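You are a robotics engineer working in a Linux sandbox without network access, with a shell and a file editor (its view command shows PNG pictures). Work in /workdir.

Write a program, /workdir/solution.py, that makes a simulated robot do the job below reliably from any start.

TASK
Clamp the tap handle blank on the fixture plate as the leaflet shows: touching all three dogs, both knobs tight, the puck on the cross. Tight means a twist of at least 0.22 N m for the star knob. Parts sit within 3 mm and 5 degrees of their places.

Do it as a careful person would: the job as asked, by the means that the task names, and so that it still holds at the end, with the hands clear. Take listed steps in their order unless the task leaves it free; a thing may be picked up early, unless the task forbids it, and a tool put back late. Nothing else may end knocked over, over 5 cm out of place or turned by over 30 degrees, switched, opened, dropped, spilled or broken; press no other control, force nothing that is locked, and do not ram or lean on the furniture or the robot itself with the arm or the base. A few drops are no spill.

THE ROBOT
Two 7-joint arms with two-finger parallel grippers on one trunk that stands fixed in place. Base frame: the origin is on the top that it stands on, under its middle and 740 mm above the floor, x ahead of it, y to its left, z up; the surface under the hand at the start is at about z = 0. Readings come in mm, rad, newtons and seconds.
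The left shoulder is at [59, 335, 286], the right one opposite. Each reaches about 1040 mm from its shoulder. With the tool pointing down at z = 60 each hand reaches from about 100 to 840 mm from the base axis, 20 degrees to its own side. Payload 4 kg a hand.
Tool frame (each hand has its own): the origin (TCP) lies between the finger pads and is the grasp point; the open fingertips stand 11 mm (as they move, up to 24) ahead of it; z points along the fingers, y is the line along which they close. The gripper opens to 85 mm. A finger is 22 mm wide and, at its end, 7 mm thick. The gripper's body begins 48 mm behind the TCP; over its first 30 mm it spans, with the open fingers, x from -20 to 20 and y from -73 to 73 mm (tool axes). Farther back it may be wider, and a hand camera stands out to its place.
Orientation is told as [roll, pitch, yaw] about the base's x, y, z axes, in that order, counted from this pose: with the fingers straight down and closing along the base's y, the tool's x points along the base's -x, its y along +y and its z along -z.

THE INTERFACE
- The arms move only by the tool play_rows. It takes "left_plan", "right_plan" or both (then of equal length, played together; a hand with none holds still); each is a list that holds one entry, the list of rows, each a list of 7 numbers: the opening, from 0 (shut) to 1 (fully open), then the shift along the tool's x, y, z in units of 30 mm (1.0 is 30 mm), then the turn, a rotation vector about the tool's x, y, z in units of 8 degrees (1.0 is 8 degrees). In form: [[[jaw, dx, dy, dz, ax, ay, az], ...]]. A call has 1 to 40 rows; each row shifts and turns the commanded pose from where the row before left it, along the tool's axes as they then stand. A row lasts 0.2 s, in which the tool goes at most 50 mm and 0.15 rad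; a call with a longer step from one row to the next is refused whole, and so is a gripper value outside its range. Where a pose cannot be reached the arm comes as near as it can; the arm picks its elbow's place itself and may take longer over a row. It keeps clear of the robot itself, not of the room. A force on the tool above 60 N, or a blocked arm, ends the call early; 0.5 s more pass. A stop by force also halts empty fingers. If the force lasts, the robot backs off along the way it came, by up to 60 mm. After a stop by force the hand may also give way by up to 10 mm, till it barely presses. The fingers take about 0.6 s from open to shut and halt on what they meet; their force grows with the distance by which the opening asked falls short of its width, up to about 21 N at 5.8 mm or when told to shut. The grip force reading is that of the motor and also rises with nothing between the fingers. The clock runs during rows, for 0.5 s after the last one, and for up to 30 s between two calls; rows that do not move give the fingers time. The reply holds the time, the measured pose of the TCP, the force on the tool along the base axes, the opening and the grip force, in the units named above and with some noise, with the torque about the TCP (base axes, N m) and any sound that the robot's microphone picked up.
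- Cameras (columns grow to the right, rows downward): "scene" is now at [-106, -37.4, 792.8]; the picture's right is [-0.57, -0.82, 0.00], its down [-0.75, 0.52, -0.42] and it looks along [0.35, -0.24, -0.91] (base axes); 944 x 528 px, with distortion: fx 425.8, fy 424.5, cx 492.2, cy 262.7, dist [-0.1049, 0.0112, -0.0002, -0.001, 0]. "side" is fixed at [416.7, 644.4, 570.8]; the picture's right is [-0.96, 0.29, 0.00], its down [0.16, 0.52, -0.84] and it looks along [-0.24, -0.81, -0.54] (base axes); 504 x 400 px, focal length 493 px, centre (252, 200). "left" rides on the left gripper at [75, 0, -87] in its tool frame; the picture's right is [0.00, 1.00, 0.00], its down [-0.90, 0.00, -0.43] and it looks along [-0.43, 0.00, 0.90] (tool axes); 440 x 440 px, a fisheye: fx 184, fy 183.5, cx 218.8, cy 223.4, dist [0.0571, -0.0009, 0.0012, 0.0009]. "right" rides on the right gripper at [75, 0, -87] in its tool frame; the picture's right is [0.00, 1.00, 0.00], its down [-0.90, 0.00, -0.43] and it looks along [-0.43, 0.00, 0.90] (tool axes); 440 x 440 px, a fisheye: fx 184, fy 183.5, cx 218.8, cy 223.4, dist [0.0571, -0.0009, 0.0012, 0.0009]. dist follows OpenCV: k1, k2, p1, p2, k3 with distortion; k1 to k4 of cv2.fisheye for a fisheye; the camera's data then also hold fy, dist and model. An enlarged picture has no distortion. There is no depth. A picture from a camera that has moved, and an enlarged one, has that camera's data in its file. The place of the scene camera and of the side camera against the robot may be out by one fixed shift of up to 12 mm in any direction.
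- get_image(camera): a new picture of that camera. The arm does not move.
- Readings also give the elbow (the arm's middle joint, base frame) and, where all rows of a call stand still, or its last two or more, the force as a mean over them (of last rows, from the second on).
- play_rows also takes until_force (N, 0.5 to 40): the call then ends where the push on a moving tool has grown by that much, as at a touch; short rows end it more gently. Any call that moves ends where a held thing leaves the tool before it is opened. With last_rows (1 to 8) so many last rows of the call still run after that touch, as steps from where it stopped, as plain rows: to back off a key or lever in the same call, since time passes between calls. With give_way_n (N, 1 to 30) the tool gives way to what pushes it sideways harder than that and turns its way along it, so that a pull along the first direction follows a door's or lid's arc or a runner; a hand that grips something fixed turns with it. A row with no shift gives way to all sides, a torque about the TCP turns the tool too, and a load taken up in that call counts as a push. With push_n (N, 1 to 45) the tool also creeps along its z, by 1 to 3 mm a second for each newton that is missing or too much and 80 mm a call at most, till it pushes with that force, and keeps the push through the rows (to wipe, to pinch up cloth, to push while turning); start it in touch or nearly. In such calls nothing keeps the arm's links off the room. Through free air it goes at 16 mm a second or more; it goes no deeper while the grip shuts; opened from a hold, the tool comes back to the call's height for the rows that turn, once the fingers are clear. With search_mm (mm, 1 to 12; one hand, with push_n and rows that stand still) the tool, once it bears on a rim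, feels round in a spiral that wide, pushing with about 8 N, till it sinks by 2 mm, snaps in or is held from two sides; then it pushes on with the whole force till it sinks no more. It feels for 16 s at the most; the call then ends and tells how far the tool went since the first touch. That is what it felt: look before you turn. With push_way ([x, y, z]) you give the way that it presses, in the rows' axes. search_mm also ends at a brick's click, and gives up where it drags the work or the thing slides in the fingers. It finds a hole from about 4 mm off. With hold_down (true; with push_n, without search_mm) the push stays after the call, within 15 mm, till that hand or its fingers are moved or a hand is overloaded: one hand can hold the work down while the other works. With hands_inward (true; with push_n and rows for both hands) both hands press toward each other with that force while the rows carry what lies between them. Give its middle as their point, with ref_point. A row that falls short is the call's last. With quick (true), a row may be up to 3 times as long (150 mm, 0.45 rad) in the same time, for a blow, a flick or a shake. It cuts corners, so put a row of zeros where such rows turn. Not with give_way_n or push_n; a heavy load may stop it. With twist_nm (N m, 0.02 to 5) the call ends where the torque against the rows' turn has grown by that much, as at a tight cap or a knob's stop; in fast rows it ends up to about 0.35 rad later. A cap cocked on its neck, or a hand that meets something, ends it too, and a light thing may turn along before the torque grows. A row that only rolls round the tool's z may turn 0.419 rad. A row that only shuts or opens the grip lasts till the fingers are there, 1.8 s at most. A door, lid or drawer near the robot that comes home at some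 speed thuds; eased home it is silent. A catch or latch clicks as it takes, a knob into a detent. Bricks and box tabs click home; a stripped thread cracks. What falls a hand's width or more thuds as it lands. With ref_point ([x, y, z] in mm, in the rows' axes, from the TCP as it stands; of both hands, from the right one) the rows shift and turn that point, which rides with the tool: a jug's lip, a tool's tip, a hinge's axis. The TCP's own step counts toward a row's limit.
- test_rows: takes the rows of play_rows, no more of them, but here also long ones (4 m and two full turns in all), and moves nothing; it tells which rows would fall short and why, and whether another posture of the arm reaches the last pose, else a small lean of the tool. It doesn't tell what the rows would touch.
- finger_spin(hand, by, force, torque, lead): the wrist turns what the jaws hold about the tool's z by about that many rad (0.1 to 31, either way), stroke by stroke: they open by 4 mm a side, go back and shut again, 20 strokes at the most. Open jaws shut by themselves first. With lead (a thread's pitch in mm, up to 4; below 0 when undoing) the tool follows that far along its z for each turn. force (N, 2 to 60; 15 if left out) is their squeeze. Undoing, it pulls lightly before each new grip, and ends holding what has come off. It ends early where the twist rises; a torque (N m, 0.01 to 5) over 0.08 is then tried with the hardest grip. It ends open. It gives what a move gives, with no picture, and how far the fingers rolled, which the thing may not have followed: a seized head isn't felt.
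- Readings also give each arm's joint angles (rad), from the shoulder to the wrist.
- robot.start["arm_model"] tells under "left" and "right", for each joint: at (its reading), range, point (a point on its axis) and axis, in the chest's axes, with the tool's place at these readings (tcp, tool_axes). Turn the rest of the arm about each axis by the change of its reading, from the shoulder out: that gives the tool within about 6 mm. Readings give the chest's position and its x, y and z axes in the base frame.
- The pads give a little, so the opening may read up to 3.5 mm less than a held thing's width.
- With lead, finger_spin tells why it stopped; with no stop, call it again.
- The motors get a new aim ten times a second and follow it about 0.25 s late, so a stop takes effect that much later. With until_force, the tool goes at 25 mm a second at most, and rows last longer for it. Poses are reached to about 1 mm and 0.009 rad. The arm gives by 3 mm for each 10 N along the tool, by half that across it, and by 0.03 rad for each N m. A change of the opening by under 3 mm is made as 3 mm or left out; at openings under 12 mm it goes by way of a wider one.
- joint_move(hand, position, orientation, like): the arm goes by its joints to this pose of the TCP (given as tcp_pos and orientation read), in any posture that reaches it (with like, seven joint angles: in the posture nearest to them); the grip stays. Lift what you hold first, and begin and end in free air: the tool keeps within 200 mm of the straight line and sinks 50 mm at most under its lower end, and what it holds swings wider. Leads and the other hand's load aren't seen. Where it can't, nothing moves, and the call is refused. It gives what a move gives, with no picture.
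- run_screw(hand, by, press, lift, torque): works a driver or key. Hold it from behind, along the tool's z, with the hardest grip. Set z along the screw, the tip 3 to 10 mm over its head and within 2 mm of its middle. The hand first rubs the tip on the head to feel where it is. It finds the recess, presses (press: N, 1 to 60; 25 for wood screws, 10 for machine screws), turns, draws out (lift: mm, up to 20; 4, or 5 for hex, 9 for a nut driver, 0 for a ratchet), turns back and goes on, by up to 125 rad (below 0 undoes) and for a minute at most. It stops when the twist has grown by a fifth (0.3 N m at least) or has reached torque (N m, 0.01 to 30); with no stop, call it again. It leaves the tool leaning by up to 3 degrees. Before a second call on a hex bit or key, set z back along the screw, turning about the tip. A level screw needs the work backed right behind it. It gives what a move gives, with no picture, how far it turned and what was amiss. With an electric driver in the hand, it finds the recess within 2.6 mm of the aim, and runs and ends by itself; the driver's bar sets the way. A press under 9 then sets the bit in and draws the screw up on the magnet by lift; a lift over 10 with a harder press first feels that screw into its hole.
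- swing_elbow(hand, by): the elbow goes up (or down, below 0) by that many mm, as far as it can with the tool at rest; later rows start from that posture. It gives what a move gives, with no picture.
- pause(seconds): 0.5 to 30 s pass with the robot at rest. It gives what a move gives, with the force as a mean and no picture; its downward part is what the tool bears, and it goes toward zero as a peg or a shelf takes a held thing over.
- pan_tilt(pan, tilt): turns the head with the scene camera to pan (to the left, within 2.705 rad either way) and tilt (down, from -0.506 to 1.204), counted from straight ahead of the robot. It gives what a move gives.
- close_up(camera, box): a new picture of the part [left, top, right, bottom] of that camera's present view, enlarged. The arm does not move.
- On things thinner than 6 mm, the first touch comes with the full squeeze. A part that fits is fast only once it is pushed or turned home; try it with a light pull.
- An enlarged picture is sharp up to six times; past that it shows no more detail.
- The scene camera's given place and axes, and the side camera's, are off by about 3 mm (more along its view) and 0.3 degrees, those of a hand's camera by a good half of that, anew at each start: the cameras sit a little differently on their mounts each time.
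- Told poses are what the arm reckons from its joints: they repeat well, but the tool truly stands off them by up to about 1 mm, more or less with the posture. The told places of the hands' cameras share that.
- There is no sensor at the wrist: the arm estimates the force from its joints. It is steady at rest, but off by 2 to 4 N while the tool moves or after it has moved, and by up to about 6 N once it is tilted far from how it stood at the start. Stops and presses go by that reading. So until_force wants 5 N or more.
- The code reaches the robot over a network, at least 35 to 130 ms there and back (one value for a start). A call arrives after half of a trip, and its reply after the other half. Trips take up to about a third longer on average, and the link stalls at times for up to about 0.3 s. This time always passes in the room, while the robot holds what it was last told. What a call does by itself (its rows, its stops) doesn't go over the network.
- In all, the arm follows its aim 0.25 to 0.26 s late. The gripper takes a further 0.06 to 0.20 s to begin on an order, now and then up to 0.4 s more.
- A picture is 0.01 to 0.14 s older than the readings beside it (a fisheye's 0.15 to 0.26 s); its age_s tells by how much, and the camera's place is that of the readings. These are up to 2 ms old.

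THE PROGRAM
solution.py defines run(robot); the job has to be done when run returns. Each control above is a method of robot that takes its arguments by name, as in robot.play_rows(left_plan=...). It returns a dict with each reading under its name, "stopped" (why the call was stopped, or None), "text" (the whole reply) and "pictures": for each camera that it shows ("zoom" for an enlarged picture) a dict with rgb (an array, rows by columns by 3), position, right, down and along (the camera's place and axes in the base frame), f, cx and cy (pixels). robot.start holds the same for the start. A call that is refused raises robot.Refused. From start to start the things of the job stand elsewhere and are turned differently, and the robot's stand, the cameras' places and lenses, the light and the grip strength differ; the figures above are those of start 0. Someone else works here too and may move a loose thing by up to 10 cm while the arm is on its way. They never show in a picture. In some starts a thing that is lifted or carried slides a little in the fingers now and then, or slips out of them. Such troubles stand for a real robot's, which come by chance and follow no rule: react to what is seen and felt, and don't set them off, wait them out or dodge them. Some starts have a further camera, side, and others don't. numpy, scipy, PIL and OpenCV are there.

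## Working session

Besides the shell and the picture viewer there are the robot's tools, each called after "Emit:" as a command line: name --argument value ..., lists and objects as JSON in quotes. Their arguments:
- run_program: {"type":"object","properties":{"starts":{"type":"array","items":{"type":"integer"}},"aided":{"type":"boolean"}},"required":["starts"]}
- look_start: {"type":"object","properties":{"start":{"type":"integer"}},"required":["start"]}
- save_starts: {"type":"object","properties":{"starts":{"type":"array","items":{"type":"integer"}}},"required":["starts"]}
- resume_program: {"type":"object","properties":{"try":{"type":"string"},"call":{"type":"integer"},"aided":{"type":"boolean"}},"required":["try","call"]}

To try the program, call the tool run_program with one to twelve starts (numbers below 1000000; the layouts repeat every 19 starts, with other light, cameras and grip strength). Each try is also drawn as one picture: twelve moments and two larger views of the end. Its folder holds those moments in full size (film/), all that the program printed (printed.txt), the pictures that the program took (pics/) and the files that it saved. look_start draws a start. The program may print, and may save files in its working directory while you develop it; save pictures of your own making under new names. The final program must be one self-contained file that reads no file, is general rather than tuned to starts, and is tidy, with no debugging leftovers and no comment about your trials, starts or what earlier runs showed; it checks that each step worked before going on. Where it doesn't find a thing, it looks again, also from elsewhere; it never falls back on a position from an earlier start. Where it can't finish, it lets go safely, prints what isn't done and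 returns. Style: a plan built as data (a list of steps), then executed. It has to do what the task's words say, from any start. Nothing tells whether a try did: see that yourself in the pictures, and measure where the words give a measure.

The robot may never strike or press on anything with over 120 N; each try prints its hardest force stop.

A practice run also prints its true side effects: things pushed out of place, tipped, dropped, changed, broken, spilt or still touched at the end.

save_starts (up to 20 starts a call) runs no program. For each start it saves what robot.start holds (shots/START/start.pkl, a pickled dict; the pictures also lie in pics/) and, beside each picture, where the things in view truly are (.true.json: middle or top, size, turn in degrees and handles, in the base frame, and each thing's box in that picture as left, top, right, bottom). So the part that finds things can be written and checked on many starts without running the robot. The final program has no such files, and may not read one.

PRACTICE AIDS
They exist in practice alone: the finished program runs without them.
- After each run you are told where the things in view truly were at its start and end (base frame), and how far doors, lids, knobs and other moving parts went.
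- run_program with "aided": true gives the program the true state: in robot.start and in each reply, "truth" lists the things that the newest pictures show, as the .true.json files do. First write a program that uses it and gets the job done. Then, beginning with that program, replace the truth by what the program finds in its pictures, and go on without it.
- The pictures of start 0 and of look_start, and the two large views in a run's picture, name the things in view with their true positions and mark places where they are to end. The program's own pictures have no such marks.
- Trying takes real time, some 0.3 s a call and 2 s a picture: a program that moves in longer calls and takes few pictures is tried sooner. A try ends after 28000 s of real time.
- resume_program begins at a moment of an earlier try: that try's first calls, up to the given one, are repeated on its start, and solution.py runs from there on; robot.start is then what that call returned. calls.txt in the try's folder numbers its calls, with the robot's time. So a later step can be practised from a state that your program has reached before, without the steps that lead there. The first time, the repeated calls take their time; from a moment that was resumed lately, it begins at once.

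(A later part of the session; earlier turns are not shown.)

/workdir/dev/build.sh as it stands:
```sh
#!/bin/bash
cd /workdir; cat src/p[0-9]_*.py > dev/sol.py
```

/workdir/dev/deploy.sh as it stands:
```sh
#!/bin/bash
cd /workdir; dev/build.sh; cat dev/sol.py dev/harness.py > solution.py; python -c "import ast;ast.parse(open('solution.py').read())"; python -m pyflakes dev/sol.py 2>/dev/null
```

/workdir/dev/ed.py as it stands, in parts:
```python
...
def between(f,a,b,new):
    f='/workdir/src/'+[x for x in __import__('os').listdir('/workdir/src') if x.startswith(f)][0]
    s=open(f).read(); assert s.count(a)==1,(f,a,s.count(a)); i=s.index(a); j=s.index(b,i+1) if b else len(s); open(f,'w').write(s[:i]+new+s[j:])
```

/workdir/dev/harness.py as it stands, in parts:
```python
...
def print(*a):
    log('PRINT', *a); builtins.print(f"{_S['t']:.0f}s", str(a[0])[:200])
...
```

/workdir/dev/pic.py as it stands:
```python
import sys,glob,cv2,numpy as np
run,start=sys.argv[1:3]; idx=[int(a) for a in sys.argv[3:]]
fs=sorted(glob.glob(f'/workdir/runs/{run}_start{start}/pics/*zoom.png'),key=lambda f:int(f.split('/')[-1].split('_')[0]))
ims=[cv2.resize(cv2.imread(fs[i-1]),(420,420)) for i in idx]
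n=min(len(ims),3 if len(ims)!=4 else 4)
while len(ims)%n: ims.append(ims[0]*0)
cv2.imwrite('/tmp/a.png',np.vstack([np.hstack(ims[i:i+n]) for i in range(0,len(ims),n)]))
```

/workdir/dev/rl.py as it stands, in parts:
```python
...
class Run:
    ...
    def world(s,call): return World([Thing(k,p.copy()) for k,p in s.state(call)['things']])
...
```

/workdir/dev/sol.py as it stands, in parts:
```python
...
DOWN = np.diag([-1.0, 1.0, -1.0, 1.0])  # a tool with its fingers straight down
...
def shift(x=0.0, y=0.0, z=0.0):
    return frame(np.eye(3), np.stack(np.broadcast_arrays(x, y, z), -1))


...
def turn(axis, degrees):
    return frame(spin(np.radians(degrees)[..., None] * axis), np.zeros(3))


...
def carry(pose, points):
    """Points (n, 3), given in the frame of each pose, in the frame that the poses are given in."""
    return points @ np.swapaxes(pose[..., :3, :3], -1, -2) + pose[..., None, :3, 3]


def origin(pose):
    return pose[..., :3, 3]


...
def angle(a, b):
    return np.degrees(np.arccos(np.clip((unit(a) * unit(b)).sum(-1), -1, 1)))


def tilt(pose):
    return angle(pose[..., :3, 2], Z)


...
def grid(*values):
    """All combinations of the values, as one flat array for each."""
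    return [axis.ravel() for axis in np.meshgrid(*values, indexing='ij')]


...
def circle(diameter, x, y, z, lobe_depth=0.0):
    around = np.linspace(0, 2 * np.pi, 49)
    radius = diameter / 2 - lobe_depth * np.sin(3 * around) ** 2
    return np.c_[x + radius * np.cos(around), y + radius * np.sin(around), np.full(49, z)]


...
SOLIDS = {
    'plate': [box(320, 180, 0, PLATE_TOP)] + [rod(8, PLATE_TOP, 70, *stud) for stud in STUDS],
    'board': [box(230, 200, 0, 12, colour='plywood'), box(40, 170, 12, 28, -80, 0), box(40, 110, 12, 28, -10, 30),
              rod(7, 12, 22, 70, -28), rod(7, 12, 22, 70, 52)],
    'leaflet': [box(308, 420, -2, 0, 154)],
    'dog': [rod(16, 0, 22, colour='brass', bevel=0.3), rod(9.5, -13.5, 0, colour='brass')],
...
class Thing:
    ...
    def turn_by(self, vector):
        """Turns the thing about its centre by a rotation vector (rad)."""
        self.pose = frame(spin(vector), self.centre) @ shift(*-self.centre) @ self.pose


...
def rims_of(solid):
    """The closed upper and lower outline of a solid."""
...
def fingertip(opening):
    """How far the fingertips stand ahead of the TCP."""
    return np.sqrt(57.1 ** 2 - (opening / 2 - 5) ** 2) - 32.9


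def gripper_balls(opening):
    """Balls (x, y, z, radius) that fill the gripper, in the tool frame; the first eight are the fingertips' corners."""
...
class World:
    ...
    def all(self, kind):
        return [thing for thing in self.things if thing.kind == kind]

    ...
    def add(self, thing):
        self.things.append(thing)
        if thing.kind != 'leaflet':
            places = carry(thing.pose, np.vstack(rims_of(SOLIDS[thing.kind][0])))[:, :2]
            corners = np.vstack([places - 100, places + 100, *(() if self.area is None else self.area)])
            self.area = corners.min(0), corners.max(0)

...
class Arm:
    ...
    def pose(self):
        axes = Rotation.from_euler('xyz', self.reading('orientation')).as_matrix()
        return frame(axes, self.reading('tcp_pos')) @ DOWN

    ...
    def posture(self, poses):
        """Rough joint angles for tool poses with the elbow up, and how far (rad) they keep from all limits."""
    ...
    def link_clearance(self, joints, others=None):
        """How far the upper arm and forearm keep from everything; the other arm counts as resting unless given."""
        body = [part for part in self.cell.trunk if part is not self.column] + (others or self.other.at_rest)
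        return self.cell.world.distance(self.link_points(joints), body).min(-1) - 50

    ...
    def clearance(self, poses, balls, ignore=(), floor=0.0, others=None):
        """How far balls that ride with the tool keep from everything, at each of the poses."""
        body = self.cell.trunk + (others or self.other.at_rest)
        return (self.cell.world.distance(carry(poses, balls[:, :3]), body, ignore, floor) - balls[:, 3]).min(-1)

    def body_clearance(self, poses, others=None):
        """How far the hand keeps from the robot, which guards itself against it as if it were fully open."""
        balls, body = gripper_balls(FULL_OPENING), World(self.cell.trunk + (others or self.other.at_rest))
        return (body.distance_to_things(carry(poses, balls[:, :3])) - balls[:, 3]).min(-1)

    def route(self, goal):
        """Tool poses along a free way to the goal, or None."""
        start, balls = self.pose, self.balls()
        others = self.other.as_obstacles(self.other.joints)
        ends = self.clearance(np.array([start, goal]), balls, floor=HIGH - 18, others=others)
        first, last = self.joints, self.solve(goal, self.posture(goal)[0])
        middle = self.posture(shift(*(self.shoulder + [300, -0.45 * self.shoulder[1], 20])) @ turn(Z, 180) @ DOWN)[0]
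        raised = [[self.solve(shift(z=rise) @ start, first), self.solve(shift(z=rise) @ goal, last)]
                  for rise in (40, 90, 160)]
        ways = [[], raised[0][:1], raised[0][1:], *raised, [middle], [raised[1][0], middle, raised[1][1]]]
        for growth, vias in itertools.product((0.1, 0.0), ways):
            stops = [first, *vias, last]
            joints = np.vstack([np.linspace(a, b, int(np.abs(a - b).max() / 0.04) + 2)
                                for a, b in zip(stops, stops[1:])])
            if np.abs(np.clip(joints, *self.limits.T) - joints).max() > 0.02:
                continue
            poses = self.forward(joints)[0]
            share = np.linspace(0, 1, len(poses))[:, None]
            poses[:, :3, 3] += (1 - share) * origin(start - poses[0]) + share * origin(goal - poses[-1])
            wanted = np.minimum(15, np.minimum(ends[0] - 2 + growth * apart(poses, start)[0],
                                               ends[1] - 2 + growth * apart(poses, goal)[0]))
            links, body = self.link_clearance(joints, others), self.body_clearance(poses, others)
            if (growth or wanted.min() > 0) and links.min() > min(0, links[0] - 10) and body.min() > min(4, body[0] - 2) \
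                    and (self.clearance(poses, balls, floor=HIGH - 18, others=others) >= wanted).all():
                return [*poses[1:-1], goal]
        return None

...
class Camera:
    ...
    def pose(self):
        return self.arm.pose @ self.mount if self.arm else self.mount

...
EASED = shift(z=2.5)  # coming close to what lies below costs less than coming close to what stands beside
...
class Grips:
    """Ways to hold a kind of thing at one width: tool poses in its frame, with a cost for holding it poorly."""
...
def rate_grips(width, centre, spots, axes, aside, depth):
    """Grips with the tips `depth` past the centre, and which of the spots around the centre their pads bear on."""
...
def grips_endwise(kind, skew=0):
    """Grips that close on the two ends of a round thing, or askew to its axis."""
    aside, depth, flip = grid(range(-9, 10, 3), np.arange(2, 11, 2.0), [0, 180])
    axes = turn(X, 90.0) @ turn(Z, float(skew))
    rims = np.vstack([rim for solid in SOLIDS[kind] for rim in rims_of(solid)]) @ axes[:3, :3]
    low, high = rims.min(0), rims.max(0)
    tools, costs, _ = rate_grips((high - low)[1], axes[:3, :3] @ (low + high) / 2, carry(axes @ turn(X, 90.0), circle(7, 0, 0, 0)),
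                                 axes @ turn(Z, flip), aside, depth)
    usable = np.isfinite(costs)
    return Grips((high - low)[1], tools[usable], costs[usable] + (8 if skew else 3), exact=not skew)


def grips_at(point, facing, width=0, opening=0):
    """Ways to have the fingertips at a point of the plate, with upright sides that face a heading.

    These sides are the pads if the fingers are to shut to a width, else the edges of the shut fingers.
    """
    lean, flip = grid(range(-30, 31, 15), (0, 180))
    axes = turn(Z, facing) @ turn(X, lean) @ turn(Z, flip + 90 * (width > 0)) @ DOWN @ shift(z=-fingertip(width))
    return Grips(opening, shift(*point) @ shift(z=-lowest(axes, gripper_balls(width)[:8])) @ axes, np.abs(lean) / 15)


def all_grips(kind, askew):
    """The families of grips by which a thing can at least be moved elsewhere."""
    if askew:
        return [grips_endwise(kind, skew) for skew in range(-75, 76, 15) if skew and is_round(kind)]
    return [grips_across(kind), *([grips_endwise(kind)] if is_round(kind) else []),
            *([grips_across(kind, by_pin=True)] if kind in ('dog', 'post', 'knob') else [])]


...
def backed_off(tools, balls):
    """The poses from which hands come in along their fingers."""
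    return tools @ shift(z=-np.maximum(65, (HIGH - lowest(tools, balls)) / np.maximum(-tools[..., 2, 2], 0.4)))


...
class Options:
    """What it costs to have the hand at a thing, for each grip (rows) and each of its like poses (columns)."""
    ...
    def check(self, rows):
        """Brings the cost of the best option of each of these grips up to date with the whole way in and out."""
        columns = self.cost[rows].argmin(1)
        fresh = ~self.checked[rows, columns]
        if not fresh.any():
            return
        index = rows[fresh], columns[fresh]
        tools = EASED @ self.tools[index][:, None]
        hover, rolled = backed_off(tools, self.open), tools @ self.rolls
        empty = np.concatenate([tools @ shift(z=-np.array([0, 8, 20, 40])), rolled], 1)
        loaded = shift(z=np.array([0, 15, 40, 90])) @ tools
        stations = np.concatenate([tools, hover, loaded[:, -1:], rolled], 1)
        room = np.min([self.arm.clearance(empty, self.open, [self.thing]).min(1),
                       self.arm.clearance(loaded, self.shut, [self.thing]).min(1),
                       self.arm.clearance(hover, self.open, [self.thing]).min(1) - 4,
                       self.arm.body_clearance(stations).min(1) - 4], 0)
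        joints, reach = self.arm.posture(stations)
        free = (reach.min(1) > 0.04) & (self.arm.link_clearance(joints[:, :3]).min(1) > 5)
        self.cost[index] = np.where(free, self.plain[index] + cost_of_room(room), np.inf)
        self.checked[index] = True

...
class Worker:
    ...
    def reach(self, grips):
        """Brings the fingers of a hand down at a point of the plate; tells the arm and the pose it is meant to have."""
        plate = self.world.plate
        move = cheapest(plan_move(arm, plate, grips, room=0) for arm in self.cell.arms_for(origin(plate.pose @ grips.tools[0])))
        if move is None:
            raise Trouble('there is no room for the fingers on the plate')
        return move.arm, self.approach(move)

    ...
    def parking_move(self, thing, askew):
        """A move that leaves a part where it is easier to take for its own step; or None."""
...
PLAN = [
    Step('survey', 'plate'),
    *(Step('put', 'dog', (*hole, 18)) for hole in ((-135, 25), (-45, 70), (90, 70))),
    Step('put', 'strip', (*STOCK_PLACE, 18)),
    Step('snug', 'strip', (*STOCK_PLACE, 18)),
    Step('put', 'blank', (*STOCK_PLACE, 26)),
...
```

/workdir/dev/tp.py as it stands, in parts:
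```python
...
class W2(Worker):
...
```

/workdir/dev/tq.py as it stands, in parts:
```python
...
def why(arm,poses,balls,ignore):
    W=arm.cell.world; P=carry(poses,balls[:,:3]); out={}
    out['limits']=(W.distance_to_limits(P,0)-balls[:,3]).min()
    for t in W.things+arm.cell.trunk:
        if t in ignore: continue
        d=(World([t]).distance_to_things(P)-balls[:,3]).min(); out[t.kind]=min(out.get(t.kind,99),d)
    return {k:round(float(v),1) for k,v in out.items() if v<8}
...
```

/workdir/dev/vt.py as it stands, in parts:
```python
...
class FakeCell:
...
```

```bash
cd /workdir; for s in 109 100 98; do echo == $s; grep -E "FORCED|LOOSEN|THREAD|GAPS|PRINT|TEST|CANNOT|SLIP|SEARCH|PARK" runs/037_start$s/log.txt | cut -c1-150; done; echo == 97; grep -E "post|TEST|CANNOT" runs/037_start97/log.txt | cut -c1-190 | tail -42
```

```text
== 109
[ 201.1 c118]  PARK ['dog [132.5 228.1   7.9] T90.0 h83.4', 'post [138.  209.1  10.5] T89.7 h-115.4']
[ 278.8 c158]  SEARCH sank 17.0
[ 429.2 c273]  GAPS blank [0.39, 0.07, 0.27] pic 81 dog tilts ['0', '0', '1']
[ 429.2 c273]  PARK ['post [455.6 247.   10.4] T89.8 h83.5', 'post [138.  209.1  10.5] T89.7 h-115.4']
[ 518.1 c319]  PARK ['post [138.  209.1  10.5] T89.7 h-115.4']
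[ 669.6 c423]  THREAD True err [-0.2  0.2 -0.7] trueT0 yaw124.0 plate[268,-80,35]y164t0 dog[391,-140,22]y-171t0 dog[292,-160,22]y-29t0 dog[162,-123,22
[ 701.9 c447]  THREAD True err [-0.1 -0.8  1.1] trueT0 yaw-176.0 plate[268,-80,35]y164t0 dog[391,-140,22]y-171t0 dog[292,-160,22]y-29t0 dog[162,-123,2
[ 718.5 c461]  GAPS blank [0.67, 0.55, 0.56] pic 125 dog tilts ['0', '0', '0']
[ 762.9 c495]  GAPS blank [0.4, 0.42, 0.6] pic 132 dog tilts ['0', '0', '0']
[ 806.2 c529]  GAPS blank [0.28, 0.45, 0.59] pic 139 dog tilts ['0', '0', '0']
[1076.2 c652]  GAPS blank [0.18, 0.4, 0.64] pic 150 dog tilts ['0', '0', '0']
[1112.0 c684] PRINT The blank is clamped.
== 100
[ 182.0 c116]  PARK ['dog [405.6   8.4   7.3] T90.2 h156.2']
[ 423.5 c269]  GAPS blank [0.56, 0.47, 0.46] pic 81 dog tilts ['0', '0', '0']
[ 451.4 c290]  PARK ['post [271.1 261.4  14.6] T100.5 h-119.6']
[ 614.3 c394]  THREAD True err [-0.   0.4  1. ] trueT0 yaw169.0 plate[270,-150,35]y-90t0 dog[296,-15,22]y-105t0 dog[341,-105,22]y-14t0 dog[341,-240,22
[ 658.5 c421]  THREAD True err [0.5 0.  1.6] trueT0 yaw170.0 plate[270,-150,35]y-90t0 dog[296,-15,22]y-105t0 dog[341,-106,22]y-14t0 dog[341,-240,22]y1
[ 714.0 c462]  GAPS blank [0.24, 0.27, 0.48] pic 124 dog tilts ['0', '0', '0']
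[ 985.1 c578]  GAPS blank [0.16, 0.44, 0.61] pic 135 dog tilts ['0', '0', '0']
[1042.1 c630] PRINT The blank is clamped.
== 98
[ 192.4 c117]  PARK ['dog [234.6 293.8   6.5] T89.6 h29.3', 'post [192.6 258.2  22.4] T0.0 h3.2']
[ 278.2 c159]  SEARCH sank 13.3
[ 445.1 c278]  GAPS blank [0.38, 0.61, 0.14] pic 81 dog tilts ['0', '0', '0']
[ 490.9 c314]  GAPS blank [1.63, 0.52, 0.44] pic 88 dog tilts ['0', '0', '0']
[ 545.2 c355]  GAPS blank [0.14, 0.41, 0.3] pic 96 dog tilts ['0', '0', '0']
[ 570.0 c372]  SEARCH sank 13.0
[ 625.4 c408] SLIP time_s: 625.4
[ 625.4 c408] PRINT Trouble with "put the bar at (-90, -20)": the bar slipped out of the fingers
[ 711.9 c472] PRINT Trouble with "put the knob at (-90, -20)": the knob slipped out of the fingers
[ 720.4 c477]  PARK ['knob [426.3 208.2  14.5] T47.5 h48.4']
[ 786.1 c518]  THREAD True err [ 0.2 -0.6  0.9] trueT0 yaw110.0 plate[270,-148,35]y-90t0 dog[341,-238,22]y-44t0 dog[341,-104,22]y-51t0 dog[296,-13,22]
[ 803.8 c532]  GAPS blank [0.26, 0.61, 0.31] pic 138 dog tilts ['0', '0', '0']
[ 852.6 c568]  GAPS blank [0.24, 0.5, 1.84] pic 145 dog tilts ['0', '0', '0']
[ 897.3 c601]  GAPS blank [0.07, 0.41, 0.39] pic 152 dog tilts ['0', '0', '0']
[1183.1 c731]  GAPS blank [0.14, 0.6, 0.69] pic 165 dog tilts ['2', '0', '0']
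[1183.1 c731]  FORCED REDO
[1183.1 c731]  LOOSEN tighten the knob at (-90, -20)
[1207.4 c742]  LOOSEN tighten the knob at (90, -20)
[1238.8 c761]  GAPS blank [0.17, 0.63, 0.63] pic 171 dog tilts ['1', '0', '0']
[1246.8 c769]  GAPS blank [0.28, 0.61, 0.71] pic 175 dog tilts ['1', '0', '0']
[1341.2 c820]  GAPS blank [-0.02, 0.66, 0.68] pic 186 dog tilts ['1', '0', '0']
[1375.9 c852] PRINT The blank is clamped.
== 97
[ 503.6 c321] STEP put the post at (90, -65) cpu 30
[ 503.6 c321]  PARK ['post [ 88.4 264.3  11.3] T89.4 h97.7']
[ 503.6 c321] PRINT Trouble with "put the post at (90, -65)": there is no way to take the post
[ 503.6 c321]  INSPECT post [ 88.4 264.3  11.3] T89.4 h97.7 {'expected': True}
[ 507.9 c325]   found post [ 88.4 264.3  10.9] T89.4 h97.8 err [-1.6  0.3 -0.1] trueT90 yaw-93.0 [0.67]
[ 507.9 c325] STEP put the post at (90, -65) cpu 31
[ 507.9 c325]  PARK ['post [ 88.4 264.3  10.9] T89.4 h97.8']
[ 507.9 c325] PRINT Trouble with "put the post at (90, -65)": there is no way to take the post
[ 507.9 c325]  INSPECT post [ 88.4 264.3  10.9] T89.4 h97.8 {'expected': True}
[ 512.3 c329]   found post [ 88.7 264.4  11.6] T89.4 h97.4 err [-1.3  0.4  0.6] trueT90 yaw-93.0 [0.65]
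[ 512.3 c329] STEP put the post at (90, -65) cpu 31
[ 512.3 c329]  PARK ['post [ 88.7 264.4  11.6] T89.4 h97.4']
[ 512.3 c329] PRINT Trouble with "put the post at (90, -65)": there is no way to take the post
[ 512.3 c329]  INSPECT post [ 88.7 264.4  11.6] T89.4 h97.4 {'expected': True}
[ 516.7 c333]   identify 0.5 post [ 89.7 262.7  14.8] T84.1 h137.5
[ 516.7 c333]   found post [ 90.3 262.7  14.9] T89.4 h97.2 err [ 0.3 -1.3  3.9] trueT90 yaw-93.0 [0.43]
[ 516.7 c333] STEP put the post at (90, -65) cpu 32
[ 516.7 c333]  PARK ['post [ 90.3 262.7  14.9] T89.4 h97.2']
[ 516.7 c333]  PICK left post [ 90.3 262.7  14.9] T89.4 h97.2 cost 16.0 width 9.5 lean 45 0 to [ 160.9 -122.4   29. ]
[ 529.4 c336]  REVIEW post moved [-2.8 -1.8 -0. ] err [-2.5 -3.1  3.9] trueT90 yaw-93.0 [0.0, 0.0, 0.0, 0.0, 0.0, 0.0, 0.0, 0.0, 0.0, 0.0, 0.0, 0.48] lost []
[ 537.2 c340] PRINT Trouble with "put the post at (90, -65)": the fingers closed to 0 mm, which is not the width of the post
[ 539.8 c343]  INSPECT post [ 87.5 260.9  14.9] T89.4 h97.6 {'expected': True}
[ 543.1 c347]   found post [ 87.9 264.8  11.2] T89.4 h99.1 err [-2.1  0.8  0.2] trueT90 yaw-92.0 [0.65]
[ 543.1 c347] STEP put the post at (90, -65) cpu 35
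[ 543.1 c347]  PARK ['post [ 87.9 264.8  11.2] T89.4 h99.1']
[ 543.1 c347] PRINT Trouble with "put the post at (90, -65)": there is no way to take the post
[ 543.1 c347]  INSPECT post [ 87.9 264.8  11.2] T89.4 h99.1 {'expected': True}
[ 547.2 c351]   found post [ 88.9 264.8  10.3] T89.4 h98.9 err [-1.1  0.8 -0.7] trueT90 yaw-92.0 [0.68]
[ 547.2 c351] STEP put the post at (90, -65) cpu 35
[ 547.2 c351]  PARK ['post [ 88.9 264.8  10.3] T89.4 h98.9']
[ 547.2 c351] PRINT Trouble with "put the post at (90, -65)": there is no way to take the post
[ 547.2 c351]  INSPECT post [ 88.9 264.8  10.3] T89.4 h98.9 {'expected': True}
[ 550.7 c355]   found post [ 88.9 265.1  10.9] T89.4 h98.3 err [-1.1  1.1 -0.1] trueT90 yaw-92.0 [0.68]
[ 550.7 c355] STEP put the post at (90, -65) cpu 36
[ 550.7 c355]  PARK ['post [ 88.9 265.1  10.9] T89.4 h98.3']
[ 550.7 c355] PRINT Trouble with "put the post at (90, -65)": there is no way to take the post
[ 550.7 c355]  INSPECT post [ 88.9 265.1  10.9] T89.4 h98.3 {'expected': True}
[ 554.6 c359]   found post [ 88.6 264.8  10.1] T89.4 h98.4 err [-1.4  0.8 -0.9] trueT90 yaw-92.0 [0.66]
[ 554.6 c359] STEP put the post at (90, -65) cpu 36
[ 554.6 c359]  PARK ['post [ 88.6 264.8  10.1] T89.4 h98.4']
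[ 554.6 c359] PRINT Trouble with "put the post at (90, -65)": there is no way to take the post
[ 563.3 c360] PRINT Not done: put the post at (90, -65); put the bar at (-90, -20); put the bar at (90, -20); put the knob at (-90, -20); put the knob at (90, -20); snug the blank at (-2.4, 
```

```bash
cd /workdir; grep -nE " pic |INSPECT post|found post" runs/037_start97/log.txt | sed -n '/47[0-9]\./,$p' | head -8 | cut -c1-150; n=$(grep -E " pic " runs/037_start97/log.txt | awk '$2>470 && $2<490' | sed 's/.*pic \([0-9]*\).*/\1/' | head -3 | tr '\n' ' '); echo $n; python dev/pic.py 037 97 $n; sed -n '/PICK.*knob/,/slipped/p' runs/037_start98/log.txt | head -40 | cut -c1-210
```

```text
440:[ 470.8 c304]    pic 88 {'camera': 'right', 'box': [177, 211, 259, 294]}
441:[ 470.8 c304]   found post [154.2 -10.5  27.7] T0.0 h-178.4 err [-0.8 -0.5  0.7] trueT0 yaw-156.0 [0.85]
445:[ 470.8 c304]  INSPECT post [ 88.2 264.8  10.6] T89.4 h97.7 {'expected': True}
448:[ 482.6 c307]    pic 89 {'camera': 'left', 'box': [188, 144, 257, 212]}
450:[ 488.4 c309]    pic 90 {'camera': 'left', 'box': [178, 180, 245, 247]}
451:[ 488.4 c309]   found post [ 88.2 264.4  10.5] T89.4 h97.9 err [-1.8  0.4 -0.5] trueT90 yaw-93.0 [0.68]
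455:[ 488.4 c309]  INSPECT post [ 88.2 264.4  10.5] T89.4 h97.9 {'expected': True}
457:[ 490.0 c311]    pic 91 {'camera': 'left', 'box': [179, 181, 246, 248]}
88 89 90
[ 684.8 c456]  PICK right knob [163.7  97.6  10.6] T0.0 h-19.1 cost 12.4 width 37.5 lean 0 0 to [251.4 -58.6  69. ]
[ 690.3 c457]     R 19 jaw 47  -> [166.1  97.5 110.4] [  0.1  -0.1 -19.4] F [ 0.7 -0.7  1.2] Tz -0.05 w 46.9 j [ 1.   0.6 -0.4  1.8  0.3  0.8  1.2]  
[ 690.3 c458]    pic 120 {'camera': 'right', 'box': [172, 167, 263, 258]}
[ 690.3 c458]  REVIEW knob moved [ 1.5 -0.4  0. ] err [ 1.2  1.2 -1.4] trueT3 yaw40.0 [0.0, 0.47, 0.0, 0.0, 0.0, 0.0, 0.0, 0.0, 0.0, 0.0, 0.0, 0.0] lost []
[ 693.5 c460]     R 11 jaw 47 {'until_force': 7.0} -> [164.5  96.7  63.6] [  0.1  -0.1 -19.3] F [-1.3 -1.   1.9] Tz 0.05 w 46.9 j [ 1.1  0.7 -0.4  1.9  0.4  0.7  1.1]  
[ 695.6 c461]     R 7 jaw 47 {'until_force': 7.0} -> [165.2  97.   38.1] [  0.   -0.1 -19.8] F [ 1.6 -1.1  2.1] Tz 0.13 w 46.9 j [ 1.1  0.7 -0.3  1.9  0.4  0.6  1.1]  
[ 698.1 c462]     R 1 jaw 0  -> [164.1  97.3  38.4] [  0.   -0.1 -19.8] F [ 0.9 -0.1  1.8] Tz 0.14 w 37.7 j [ 1.1  0.7 -0.3  1.9  0.4  0.6  1.1]  
[ 699.5 c463]     R 4 jaw 0 {'until_force': 12} -> [164.3  97.2  53.2] [  0.1  -0.1 -19.9] F [-0.4 -1.5  1. ] Tz -0.23 w 37.7 j [ 1.1  0.7 -0.4  1.9  0.4  0.7  1.1]  
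[ 700.8 c464]     R 3 jaw 0  -> [164.5  96.9 127.6] [  0.   -0.1 -19.9] F [ 0.5 -0.2  0.3] Tz -0.08 w 37.7 j [ 1.   0.6 -0.4  1.8  0.3  0.9  1.2]  
[ 705.2 c465]     R 19 jaw 0  -> [251.5 -58.4 126.2] [  -0.2   -0.4 -150. ] F [1.3 0.3 1.3] Tz -0.15 w 37.7 j [ 1.1  0.3  0.2  2.1 -0.1  0.7 -0.3]  
[ 705.2 c466]    pic 121 {'camera': 'right', 'box': [149, 178, 288, 319]}
[ 705.2 c466]  HOLD knob shift [ 0.8 -0.   5.4] turn [ 0. -2.  0.] | old err [-0.6 -0.3  4.7] trueT4 yaw-90.0 | new err [-0.2 -0.1 -0.7] trueT4 yaw-90.0 sup 0.19 0.56 pic 121
[ 705.2 c467]    pic 122 {'camera': 'right', 'box': [117, 125, 321, 330]}
[ 705.2 c467]  PLATE [0.79, 0.79] elev 64 moved [-0.6  0.5] err [ 0.6 -0.2 -0. ] trueT0 yaw-90.0
[ 706.8 c468]     R 2 jaw 0  -> [248.3 -59.5 126.4] [   0.     2.3 -150.5] F [1.4 0.7 1.5] Tz -0.01 w 37.7 j [ 1.1  0.3  0.2  2.2 -0.1  0.6 -0.4]  
[ 708.0 c469]     R 3 jaw 0 {'until_force': 7.0} -> [249.6 -58.7 119.2] [   0.     2.3 -149.9] F [-0.1 -0.7  1. ] Tz 0.16 w 37.7 j [ 1.1  0.3  0.2  2.2 -0.1  0.6 -0.4]  
[ 709.0 c470]     R 2 jaw 0  -> [249.6 -58.8 116.8] [   0.1    1.6 -150. ] F [0.5 0.4 0.4] Tz 0.09 w 37.7 j [ 1.1  0.3  0.2  2.2 -0.1  0.6 -0.4]  
[ 710.2 c471]     R 3 jaw 0 {'until_force': 6} -> [250.1 -59.9 116.6] [   0.1    1.6 -150. ] F [ 1.7 -2.5  8.6] Tz -0.13 w 16.3 j [ 1.1  0.3  0.2  2.2 -0.1  0.6 -0.4] stopped in row 3 (right hand): the force on
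[ 710.2 c471]  LOWER left 3.3 plate moved [-0.6  0.5] 0.1
[ 711.9 c472]     R 5 jaw 0  -> [250.1 -59.3 116.1] [ -1.5  -0.1 109.9] F [-0.1 -1.8  8.1] Tz -0.04 w 0.0 j [ 1.9  0.7  1.4  2.2 -0.9  1.  -1.2]  
[ 711.9 c472] PRINT Trouble with "put the knob at (-90, -20)": the knob slipped out of the fingers
[ 720.4 c477]  PICK left knob [426.3 208.2  14.5] T47.5 h48.4 cost 7.1 width 37.5 lean 25 30 to [ 228.1 -170.6   18. ]
[ 726.4 c478]     R 22 jaw 9  -> [ 227.6 -625.5  336.6] [ -0.1   0.  119.7] F [-0.5 -0.8  1.1] Tz -0.09 w 9.9 j [ 0.2  0.3  1.6  1.7 -0.3  1.4  0.4]  
[ 727.8 c479]    SWING {'hand': 'right', 'by': 27.414158204395676} [ 0.1  0.2  1.4  1.7 -0.2  1.4  0.2] [ 132.9 -331.1  699.9] [ 228.3 -625.   336.1] None
[ 732.4 c480]     L 20 jaw 47  -> [465.4 241.8 120.3] [-22.1  12.4 -18.5] F [-0.2 -0.5  0.8] Tz 0.17 w 46.2 j [ 0.6  1.   1.2  1.6 -1.   1.6 -2.1]  
[ 734.9 c481]    SWING {'hand': 'left', 'by': 104.2143097175067} [ 0.2  0.7  0.3  1.6 -0.5  1.3 -2.5] [328. 282. 607.] [465.5 241.5 120.5] None
[ 734.9 c482]    pic 125 {'camera': 'left', 'box': [177, 166, 260, 250]}
[ 734.9 c482]  REVIEW knob moved [-0.4 -0.1  0. ] err [-0.1  0.1  0.5] trueT48 yaw49.0 [0.0, 0.56, 0.0, 0.0, 0.0, 0.0, 0.0, 0.0, 0.0, 0.0, 0.0, 0.0] lost []
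[ 738.9 c484]     L 15 jaw 47 {'until_force': 7.0} -> [443.9 221.7  58.7] [-22.   12.3 -18.6] F [0.9 0.4 1.9] Tz 0.0 w 46.2 j [ 0.2  0.8  0.3  1.7 -0.6  1.1 -2.4]  
[ 740.9 c485]     L 7 jaw 47 {'until_force': 7.0} -> [435.8 214.   35.8] [-22.1  12.7 -18.6] F [1.7 1.9 1. ] Tz 0.27 w 46.2 j [ 0.2  0.8  0.3  1.8 -0.6  1.  -2.4]  
[ 742.6 c486]     L 1 jaw 0  -> [436.1 214.3  35.9] [-21.7  12.8 -18.5] F [-0.2  0.4  0.8] Tz 0.28 w 37.7 j [ 0.2  0.8  0.3  1.8 -0.6  1.  -2.4]  
[ 744.1 c487]     L 4 jaw 0 {'until_force': 12} -> [435.7 214.6  50.8] [-21.7  12.8 -18.5] F [ 1.6  0.6 -1.6] Tz 0.13 w 37.7 j [ 0.2  0.8  0.3  1.8 -0.6  1.  -2.5]  
[ 745.3 c488]     L 3 jaw 0  -> [435.4 214.8 121.6] [-21.7  12.8 -18.4] F [0.2 0.1 1.5] Tz 0.27 w 37.7 j [ 0.3  0.6  0.3  1.7 -0.5  1.2 -2.5]  
[ 751.4 c489]     L 27 jaw 0  -> [ 235.  -175.   122.7] [ -0.1 -30.2 149.8] F [ 2.   0.2 -1.7] Tz 0.18 w 37.7 j [ 0.9  1.1 -0.5  0.9  0.1  1.7 -0.7]  
[ 751.4 c490]    pic 126 {'camera': 'left', 'box': [149, 179, 288, 321]}
[ 751.4 c490]  HOLD knob shift [0. 0. 0.] turn [0. 0. 0.] | old err [ 0.5 -0.  -0.5] trueT0 yaw-150.0 | new err [ 0.5 -0.  -0.5] trueT0 yaw-150.0 sup 0.65 0.65 pic 126
[ 751.4 c491]    pic 127 {'camera': 'left', 'box': [126, 89, 311, 281]}
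[ 751.4 c491]  PLATE [0.54, 0.54] elev 34 moved [0. 0.] err [ 0.6 -0.2 -0. ] trueT0 yaw-90.0
[ 752.9 c492]     L 2 jaw 0  -> [ 236.9 -175.1  123. ] [  0.4 -29.9 149.5] F [ 2.2  0.6 -0.6] Tz 0.04 w 37.7 j [ 0.9  1.1 -0.5  0.9  0.1  1.7 -0.7]  
[ 756.5 c493]     L 15 jaw 0 {'until_force': 7.0} -> [ 237.  -175.2   57.8] [ -0.2 -30.2 150.3] F [ 1.2 -0.4  1.4] Tz 0.07 w 37.7 j [ 0.9  1.2 -0.5  0.9  0.1  1.5 -0.7]  
```

View /tmp/a.png

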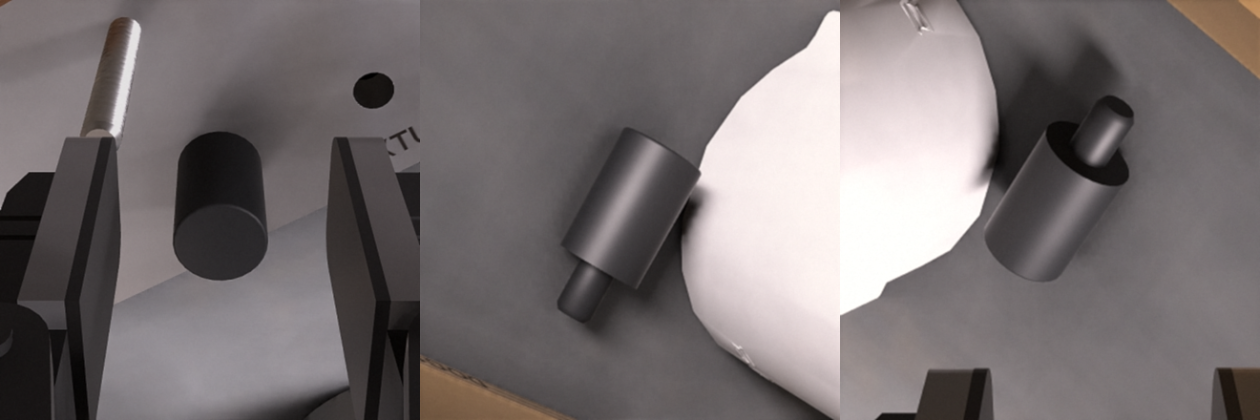

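```bash
cd /workdir/dev; cat > t17.py <<'E'
from tp import *
import rl
r=rl.Run('037',97); call=321
c=FakeCell(r.start)
for t in r.world(call).things: c.world.add(t)
post=[t for t in c.world.all('post') if tilt(t.pose)>60][0]; print(post.centre,post.pose[:3,2],c.arms[0].shoulder)
def ex(arm,G,n=5):
    o=Options(arm,post,post.pose,G,G.width+9,0); tot=o.cost+G.costs[:,None]
    idx=np.argwhere(np.isfinite(tot)); print(arm.side,round(G.width,1),'finite',len(idx))
    if not len(idx): return
    T=EASED@o.tools[tuple(idx.T)][:,None]; h=backed_off(T,o.open); e=T@shift(z=-np.array([0,8,20,40])); l=shift(z=np.array([0,15,40,90]))@T
    S=np.concatenate([T,h,l[:,-1:]],1); j,reach=arm.posture(S)
    M=np.c_[arm.clearance(e,o.open,[post]).min(1),arm.clearance(l,o.shut,[post]).min(1),arm.clearance(h,o.open,[post]).min(1)-4,arm.body_clearance(S).min(1)-4,arm.link_clearance(j).min(1)-3.5,(reach.min(1)-0.04)*100+1.5]
    for k in np.argsort(-M.min(1))[:n]: print('  ',M[k].round(1),'cost',tot[tuple(idx[k])].round(1),origin(T[k,0]).round(),'lean',round(angle(T[k,0,:3,2],-Z)),why(arm,np.vstack([e[k],h[k]]),o.open,[post]),why(arm,l[k],o.shut,[post]))
for arm in c.arms:
    for G in all_grips('post',False)+all_grips('post',True)[3:7]: ex(arm,G,2)
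E
python t17.py | cut -c1-230
```

```text
[ 81.7 264.6  11.4] [-1.   0.1  0. ] [ 60.  329.9 285.8]
left 22 finite 0
left 45.4 finite 0
left 9.5 finite 20
   [ 1.7  4.8 20.   0.4 16.5 18. ] cost 13.6 [113. 246.  30.] lean 45 {'limits': 1.7} {'limits': 4.8}
   [ 1.7  4.8 10.4  0.4 16.5 18. ] cost 13.6 [113. 246.  30.] lean 45 {'limits': 1.7} {'limits': 4.8}
left 47.1 finite 0
left 47.9 finite 0
left 47.9 finite 0
left 47.1 finite 0
right 22 finite 4
   [-93.3 -93.3 -67.5 -58.  -94.  -11.7] cost 14.0 [ 77. 265.  27.] lean 59 {'limits': -93.3, 'column': -40.8} {'limits': -93.3, 'column': -38.5}
   [-91.8 -91.1 -67.5 -58.9 -94.6 -11.7] cost 12.2 [ 79. 265.  26.] lean 59 {'limits': -91.8, 'column': -41.9} {'limits': -91.1, 'column': -39.4}
right 45.4 finite 21
   [-39.1 -39.1 -27.5 -43.1  16.5  13.5] cost 8.6 [ 88. 251.  30.] lean 15 {'limits': 8.0, 'column': -39.1} {'limits': 6.4, 'column': -39.1}
   [-39.4 -39.4 -27.5 -43.4  16.5  13.2] cost 7.7 [ 88. 251.  28.] lean 15 {'limits': 6.0, 'column': -39.4} {'limits': 4.5, 'column': -39.4}
right 9.5 finite 106
   [ 5.2  5.1 20.  -4.2 16.5 36.6] cost 15.3 [125. 262.  30.] lean 46 {'limits': 5.2, 'board': 5.9} {'limits': 5.1, 'board': 5.8}
   [ 3.9  4.9 20.  -6.4 16.5 32. ] cost 10.5 [119. 257.  33.] lean 22 {'limits': 3.9} {'limits': 4.9}
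right 47.1 finite 0
right 47.9 finite 1
   [-70.5 -70.5 -74.5 -74.5 -74.   23.5] cost 14.6 [ 85. 258.  29.] lean 15 {'limits': -0.6, 'column': -70.5} {'limits': 4.2, 'column': -70.5}
right 47.9 finite 33
   [-52.3 -52.3 -35.8 -56.3  16.5  14. ] cost 13.6 [ 89. 252.  30.] lean 15 {'limits': 6.9, 'column': -52.3} {'limits': 5.5, 'column': -52.3}
   [-55.1 -55.1 -38.9 -59.1  16.5  14.8] cost 11.8 [ 89. 255.  31.] lean 15 {'limits': 7.7, 'column': -55.1} {'limits': 6.2, 'column': -55.1}
right 47.1 finite 68
   [-5.5 -5.5 12.4 -9.5 16.5 14.3] cost 14.2 [ 90. 253.  31.] lean 15 {'limits': 5.2, 'column': -5.5} {'limits': 4.1, 'column': -5.5}
   [ -8.3  -8.3   9.4 -12.3  16.5  15. ] cost 12.1 [ 89. 256.  31.] lean 15 {'limits': 5.9, 'column': -8.3} {'limits': 4.7, 'column': -8.3}
```

```bash
cd /workdir/dev; cat >> t17.py <<'E'
print(c.arms[0].limits.T)
for arm in c.arms:
  for lean in (30,45,55):
    for flip in (0,180):
        T=shift(82,260,6)@turn(Z,-7.)@turn(X,float(lean))@turn(Z,90.+flip)@DOWN@shift(z=-fingertip(45.5))
        j,room=arm.posture(T); b=gripper_balls(54.5)
        print(arm.side,lean,flip,j.round(2),room.round(2),'body',arm.body_clearance(T).round(1),'link',arm.link_clearance(j).round(),why(arm,T[None],b,[post]))
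E
sed -i 's/^for arm in c.arms:\n    for G/XX/; s/    for G in all_grips.*/    pass/' t17.py; python t17.py | cut -c1-200
```

```text
[ 81.7 264.6  11.4] [-1.   0.1  0. ] [ 60.  329.9 285.8]
[[-3.1 -2.2 -3.1  0.  -3.1 -2.  -3.1]
 [ 3.1  2.2  3.1  2.5  3.1  2.   3.1]]
left 30 0 [ 1.6  0.7 -0.   2.6  0.2  0.4 -0. ] -0.03 body 8.0 link 19.0 {'limits': 2.0, 'column': 2.1}
left 30 180 [ 1.6  0.7 -0.   2.6  0.2  0.4  3.1] -0.29 body -16.7 link 19.0 {'limits': 2.0, 'column': -16.7}
left 45 0 [ 1.6  0.9 -0.   2.3  0.1  0.7 -0. ] 0.2 body 0.9 link -4.0 {'limits': -0.6, 'mast': 0.9, 'column': 4.2}
left 45 180 [ 1.6  0.9 -0.   2.3  0.1  0.7  3.1] -0.33 body 0.9 link -4.0 {'limits': -0.6, 'mast': 0.9, 'column': 4.2}
left 55 0 [ 1.6  1.  -0.   2.2  0.1  0.9 -0. ] 0.34 body -11.1 link -12.0 {'limits': -16.4, 'mast': -11.1, 'column': 5.9}
left 55 180 [ 1.6  1.  -0.   2.2  0.1  0.9  3.1] -0.33 body -11.1 link -12.0 {'limits': -2.0, 'mast': -11.1, 'column': 5.9}
right 30 0 [ 1.6  0.8 -0.   1.9  2.6  0.1  0.4] -0.89 body 8.0 link 6.0 {'limits': 2.0, 'column': 2.1}
right 30 180 [ 1.6  0.8 -0.   1.9  2.6  0.1 -2.8] -0.89 body -16.7 link 6.0 {'limits': 2.0, 'column': -16.7}
right 45 0 [ 1.6  0.9 -0.   2.1  3.   0.7  0. ] -1.23 body 0.9 link -4.0 {'limits': -0.6, 'mast': 0.9, 'column': 4.2}
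right 45 180 [ 1.6  0.9 -0.   2.1  3.   0.7 -3.1] -1.23 body 0.9 link -4.0 {'limits': -0.6, 'mast': 0.9, 'column': 4.2}
right 55 0 [ 1.6  1.  -0.   2.2  3.   1.1 -0. ] -1.24 body -11.1 link -12.0 {'limits': -16.4, 'mast': -11.1, 'column': 5.9}
right 55 180 [ 1.6  1.  -0.   2.2  3.   1.1  3.1] -1.24 body -11.1 link -12.0 {'limits': -2.0, 'mast': -11.1, 'column': 5.9}
```

```bash
cd /workdir; cat > /tmp/e.py <<'E'
import sys; sys.path.insert(0,'/workdir/dev'); from ed import *
between('p6',"    aside, depth, flip = grid(range(-9, 10, 3), np.arange(2, 11, 2.0), [0, 180])","def grips_at",'''    aside, depth, flip = grid(range(-9, 10, 3), np.arange(2, 11, 2.0), [0, 180])
    axes = turn(X, 90.0) @ turn(Z, float(skew))
    rims = np.vstack([rim for solid in SOLIDS[kind] for rim in rims_of(solid)]) @ axes[:3, :3]
    low, high = rims.min(0), rims.max(0)
    width, centre = (high - low)[1], axes[:3, :3] @ (low + high) / 2
    spots = carry(axes @ turn(X, 90.0), circle(7, 0, 0, 0))
    tools, costs, _ = rate_grips(width, centre, spots, axes @ turn(Z, flip), aside, depth)
    spins, usable = grid(np.arange(0, 15, 15 if skew else 5.0), np.flatnonzero(np.isfinite(costs)))
    return Grips(width, turn(Z, spins) @ tools[usable], costs[usable] + (8 if skew else 3), exact=not skew)


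''')
sub('p6',"self.arm.body_clearance(stations).min(1) - 4], 0)","self.arm.body_clearance(stations).min(1) * 0.35 + 2], 0)")
sub('p3',"body.min() > min(4, body[0] - 2)","body.min() > min(4, *body[[0, -1]] - 2)")
E
python /tmp/e.py; sh dev/build.sh; cd dev; cat > t18.py <<'E'
from tp import *
import rl
r=rl.Run('037',97); rng=np.random.default_rng(0)
for i in range(10):
    c=FakeCell(r.start)
    for t in r.world(321).things: c.world.add(t)
    post=[t for t in c.world.all('post') if tilt(t.pose)>60][0]
    if i: post.turn_by(Z*rng.normal(0,0.05)); post.pose=shift(*rng.normal(0,[1.5,1.5,0.7]))@post.pose
    w=W2(c,PLAN[1:-1]); t0=time.time(); m=w.parking_move(post,False)
    if m: T=m.start@m.grip; print(m.arm.side,round(m.cost,1),round(m.grips.width),round(lean(T)),round(lean(m.target@m.grip)),origin(T).round(),m.arm.body_clearance(T).round(1),m.arm.posture(T)[1].round(2),bool(m.arm.route(backed_off(T,gripper_balls(m.opening)))),round(time.time()-t0,1))
    else: print(None)
E
python t18.py
```

```text
left 17.2 10 45 0 [110. 246.  28.] 2.1 0.2 True 1.9
left 17.1 10 45 0 [110. 247.  28.] 1.1 0.2 True 1.9
left 16.2 10 45 0 [110. 248.  29.] 2.0 0.2 True 2.0
left 17.2 10 45 0 [107. 244.  28.] 2.6 0.21 True 1.9
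right 15.5 10 22 15 [118. 251.  30.] 3.9 0.26 True 2.3
left 16.1 10 45 0 [109. 246.  29.] 2.2 0.2 True 1.8
left 16.8 10 45 0 [112. 245.  28.] 4.5 0.21 True 2.0
None
left 17.4 10 45 0 [110. 244.  28.] 4.1 0.21 True 2.0
left 16.8 10 45 0 [110. 246.  28.] 2.7 0.2 True 2.0
```

```bash
cd /workdir; bash dev/deploy.sh
```

```text
(no output)
```

Emit:
run_program --starts '[97,116]' --aided true

```text
start 97: the program ran to its end; ended at 1150 s after 689 calls; force stops 0; side effects: none; picture: runs/038_start97/film.png
truly, at the start (base frame, mm): fixture plate middle [220.0, -100.0, 35.0], turned -90.0 degrees; brass stop dog middle [284.0, 282.0, 30.0], turned 72.0 degrees; brass stop dog middle [279.0, 244.0, 30.0], turned 173.0 degrees; brass stop dog middle [269.0, 104.0, 30.0], turned -154.0 degrees; fiberboard spoil strip middle [315.0, -543.0, 26.0], turned -2.0 degrees; walnut tap handle blank middle [317.0, -456.0, 34.0], turned -2.0 degrees; touch-off puck middle [322.0, 105.0, 20.0], turned -11.0 degrees; heel post middle [90.0, 264.0, 11.0], turned -93.0 degrees; clamp bar middle [260.0, -376.0, 28.0], turned -92.0 degrees; heel post middle [271.0, 146.0, 35.0], turned -169.0 degrees; clamp bar middle [380.0, -379.0, 28.0], turned -92.0 degrees; star knob middle [364.0, 263.0, 24.0], turned -146.0 degrees; star knob middle [218.0, 136.0, 24.0], turned 83.0 degrees; fixture leaflet middle [497.0, -71.0, 133.0], turned -86.0 degrees; pin board middle [250.0, 200.0, 14.0], turned -93.0 degrees
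truly, at the end (base frame, mm): fixture plate middle [220.0, -100.0, 35.0], turned -90.0 degrees; brass stop dog middle [245.0, 36.0, 22.0], turned -16.0 degrees; brass stop dog middle [290.0, -54.0, 22.0], turned 79.0 degrees; brass stop dog middle [290.0, -189.0, 22.0], turned 147.0 degrees; fiberboard spoil strip middle [255.0, -97.0, 22.0], turned 90.0 degrees; walnut tap handle blank middle [255.0, -97.0, 38.0], turned 90.0 degrees; touch-off puck middle [254.0, -97.0, 58.0], turned -44.0 degrees; heel post middle [155.0, -189.0, 27.0], turned -124.0 degrees; clamp bar middle [196.0, -9.0, 56.0], turned -90.0 degrees; heel post middle [155.0, -10.0, 27.0], turned -158.0 degrees; clamp bar middle [195.0, -189.0, 56.0], turned -89.0 degrees; star knob middle [200.0, -190.0, 73.0], turned 167.0 degrees; star knob middle [200.0, -10.0, 73.0], turned 95.0 degrees; blue towel middle [122.0, -697.0, 24.0], its own corners [[118.0, -642.0, 1.0], [-6.0, -675.0, 15.0], [117.0, -745.0, 48.0], [249.0, -610.0, 1.0]], 22% lying open; folded green t-shirt middle [93.0, 716.0, 29.0], turned -89.0 degrees; folded green t-shirt middle [110.0, 721.0, 9.0], turned -91.0 degrees
410s Trouble with "put the post at (90, -65)": there is no way to take the post
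1149s The blank is clamped.
sim 1149s real 1885s cpu 52s calls 689 pics 168 mem 222

start 116: the program ran to its end; ended at 586 s after 394 calls; force stops 0; side effects: none; picture: runs/038_start116/film.png
truly, at the start (base frame, mm): fixture plate middle [220.0, -100.0, 35.0], turned -90.0 degrees; brass stop dog middle [284.0, 282.0, 30.0], turned 72.0 degrees; brass stop dog middle [279.0, 244.0, 30.0], turned 173.0 degrees; brass stop dog middle [269.0, 103.0, 30.0], turned -154.0 degrees; fiberboard spoil strip middle [315.0, -543.0, 26.0], turned -2.0 degrees; walnut tap handle blank middle [317.0, -456.0, 34.0], turned -2.0 degrees; touch-off puck middle [322.0, 105.0, 20.0], turned -11.0 degrees; heel post middle [90.0, 264.0, 11.0], turned -93.0 degrees; clamp bar middle [259.0, -376.0, 28.0], turned -92.0 degrees; heel post middle [271.0, 145.0, 35.0], turned -169.0 degrees; clamp bar middle [379.0, -380.0, 28.0], turned -92.0 degrees; star knob middle [364.0, 263.0, 24.0], turned -146.0 degrees; star knob middle [218.0, 136.0, 24.0], turned 83.0 degrees; fixture leaflet middle [497.0, -72.0, 133.0], turned -86.0 degrees; pin board middle [250.0, 200.0, 14.0], turned -93.0 degrees; green t-shirt middle [498.0, 678.0, 48.0], its own corners (two of the hem, then the upper outer ends) [[592.0, 686.0, 7.0], [487.0, 658.0, 6.0], [579.0, 807.0, 16.0], [567.0, 618.0, 5.0]], the middle of its top edge [388.0, 710.0, 9.0], 12% lying open
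truly, at the end (base frame, mm): fixture plate middle [221.0, -100.0, 35.0], turned -90.0 degrees; brass stop dog middle [246.0, 36.0, 22.0], turned -45.0 degrees; brass stop dog middle [291.0, -55.0, 22.0], turned -169.0 degrees; brass stop dog middle [292.0, -190.0, 22.0], turned -165.0 degrees; fiberboard spoil strip middle [256.0, -97.0, 22.0], turned 90.0 degrees; walnut tap handle blank middle [256.0, -97.0, 38.0], turned 90.0 degrees; touch-off puck middle [322.0, 105.0, 20.0], turned -11.0 degrees; heel post middle [90.0, 273.0, 11.0], turned -92.0 degrees; clamp bar middle [259.0, -376.0, 28.0], turned -92.0 degrees; heel post middle [156.0, -9.0, 27.0], turned -113.0 degrees; clamp bar middle [379.0, -380.0, 28.0], turned -92.0 degrees; star knob middle [364.0, 263.0, 24.0], turned -146.0 degrees; star knob middle [218.0, 136.0, 24.0], turned 83.0 degrees; pin board middle [250.0, 200.0, 14.0], turned -93.0 degrees; blue towel middle [122.0, -697.0, 24.0], its own corners [[117.0, -642.0, 1.0], [-6.0, -675.0, 15.0], [116.0, -745.0, 48.0], [248.0, -610.0, 1.0]], 22% lying open; stock board middle [317.0, -458.0, 11.0], turned -92.0 degrees
521s Trouble with "put the post at (90, -65)": there is no way to take the post
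540s Trouble with "put the post at (90, -65)": there is no way to take the post
545s Trouble with "put the post at (90, -65)": there is no way to take the post
556s Trouble with "put the post at (90, -65)": there is no way to take the post
561s Trouble with "put the post at (90, -65)": there is no way to take the post
py", line 2000, in g
    if 'left the tool' in (r['stopped'] or ''): log('SLIP',r['text'][:120],list(r),[(x['name'],x['centre'],x['tilt']) for x in _S['truth']][:0])
                                                                                                           ~^^^^^^^^
KeyError: 'tilt'

sim 586s real 818s cpu 46s calls 394 pics 110 mem 221
```

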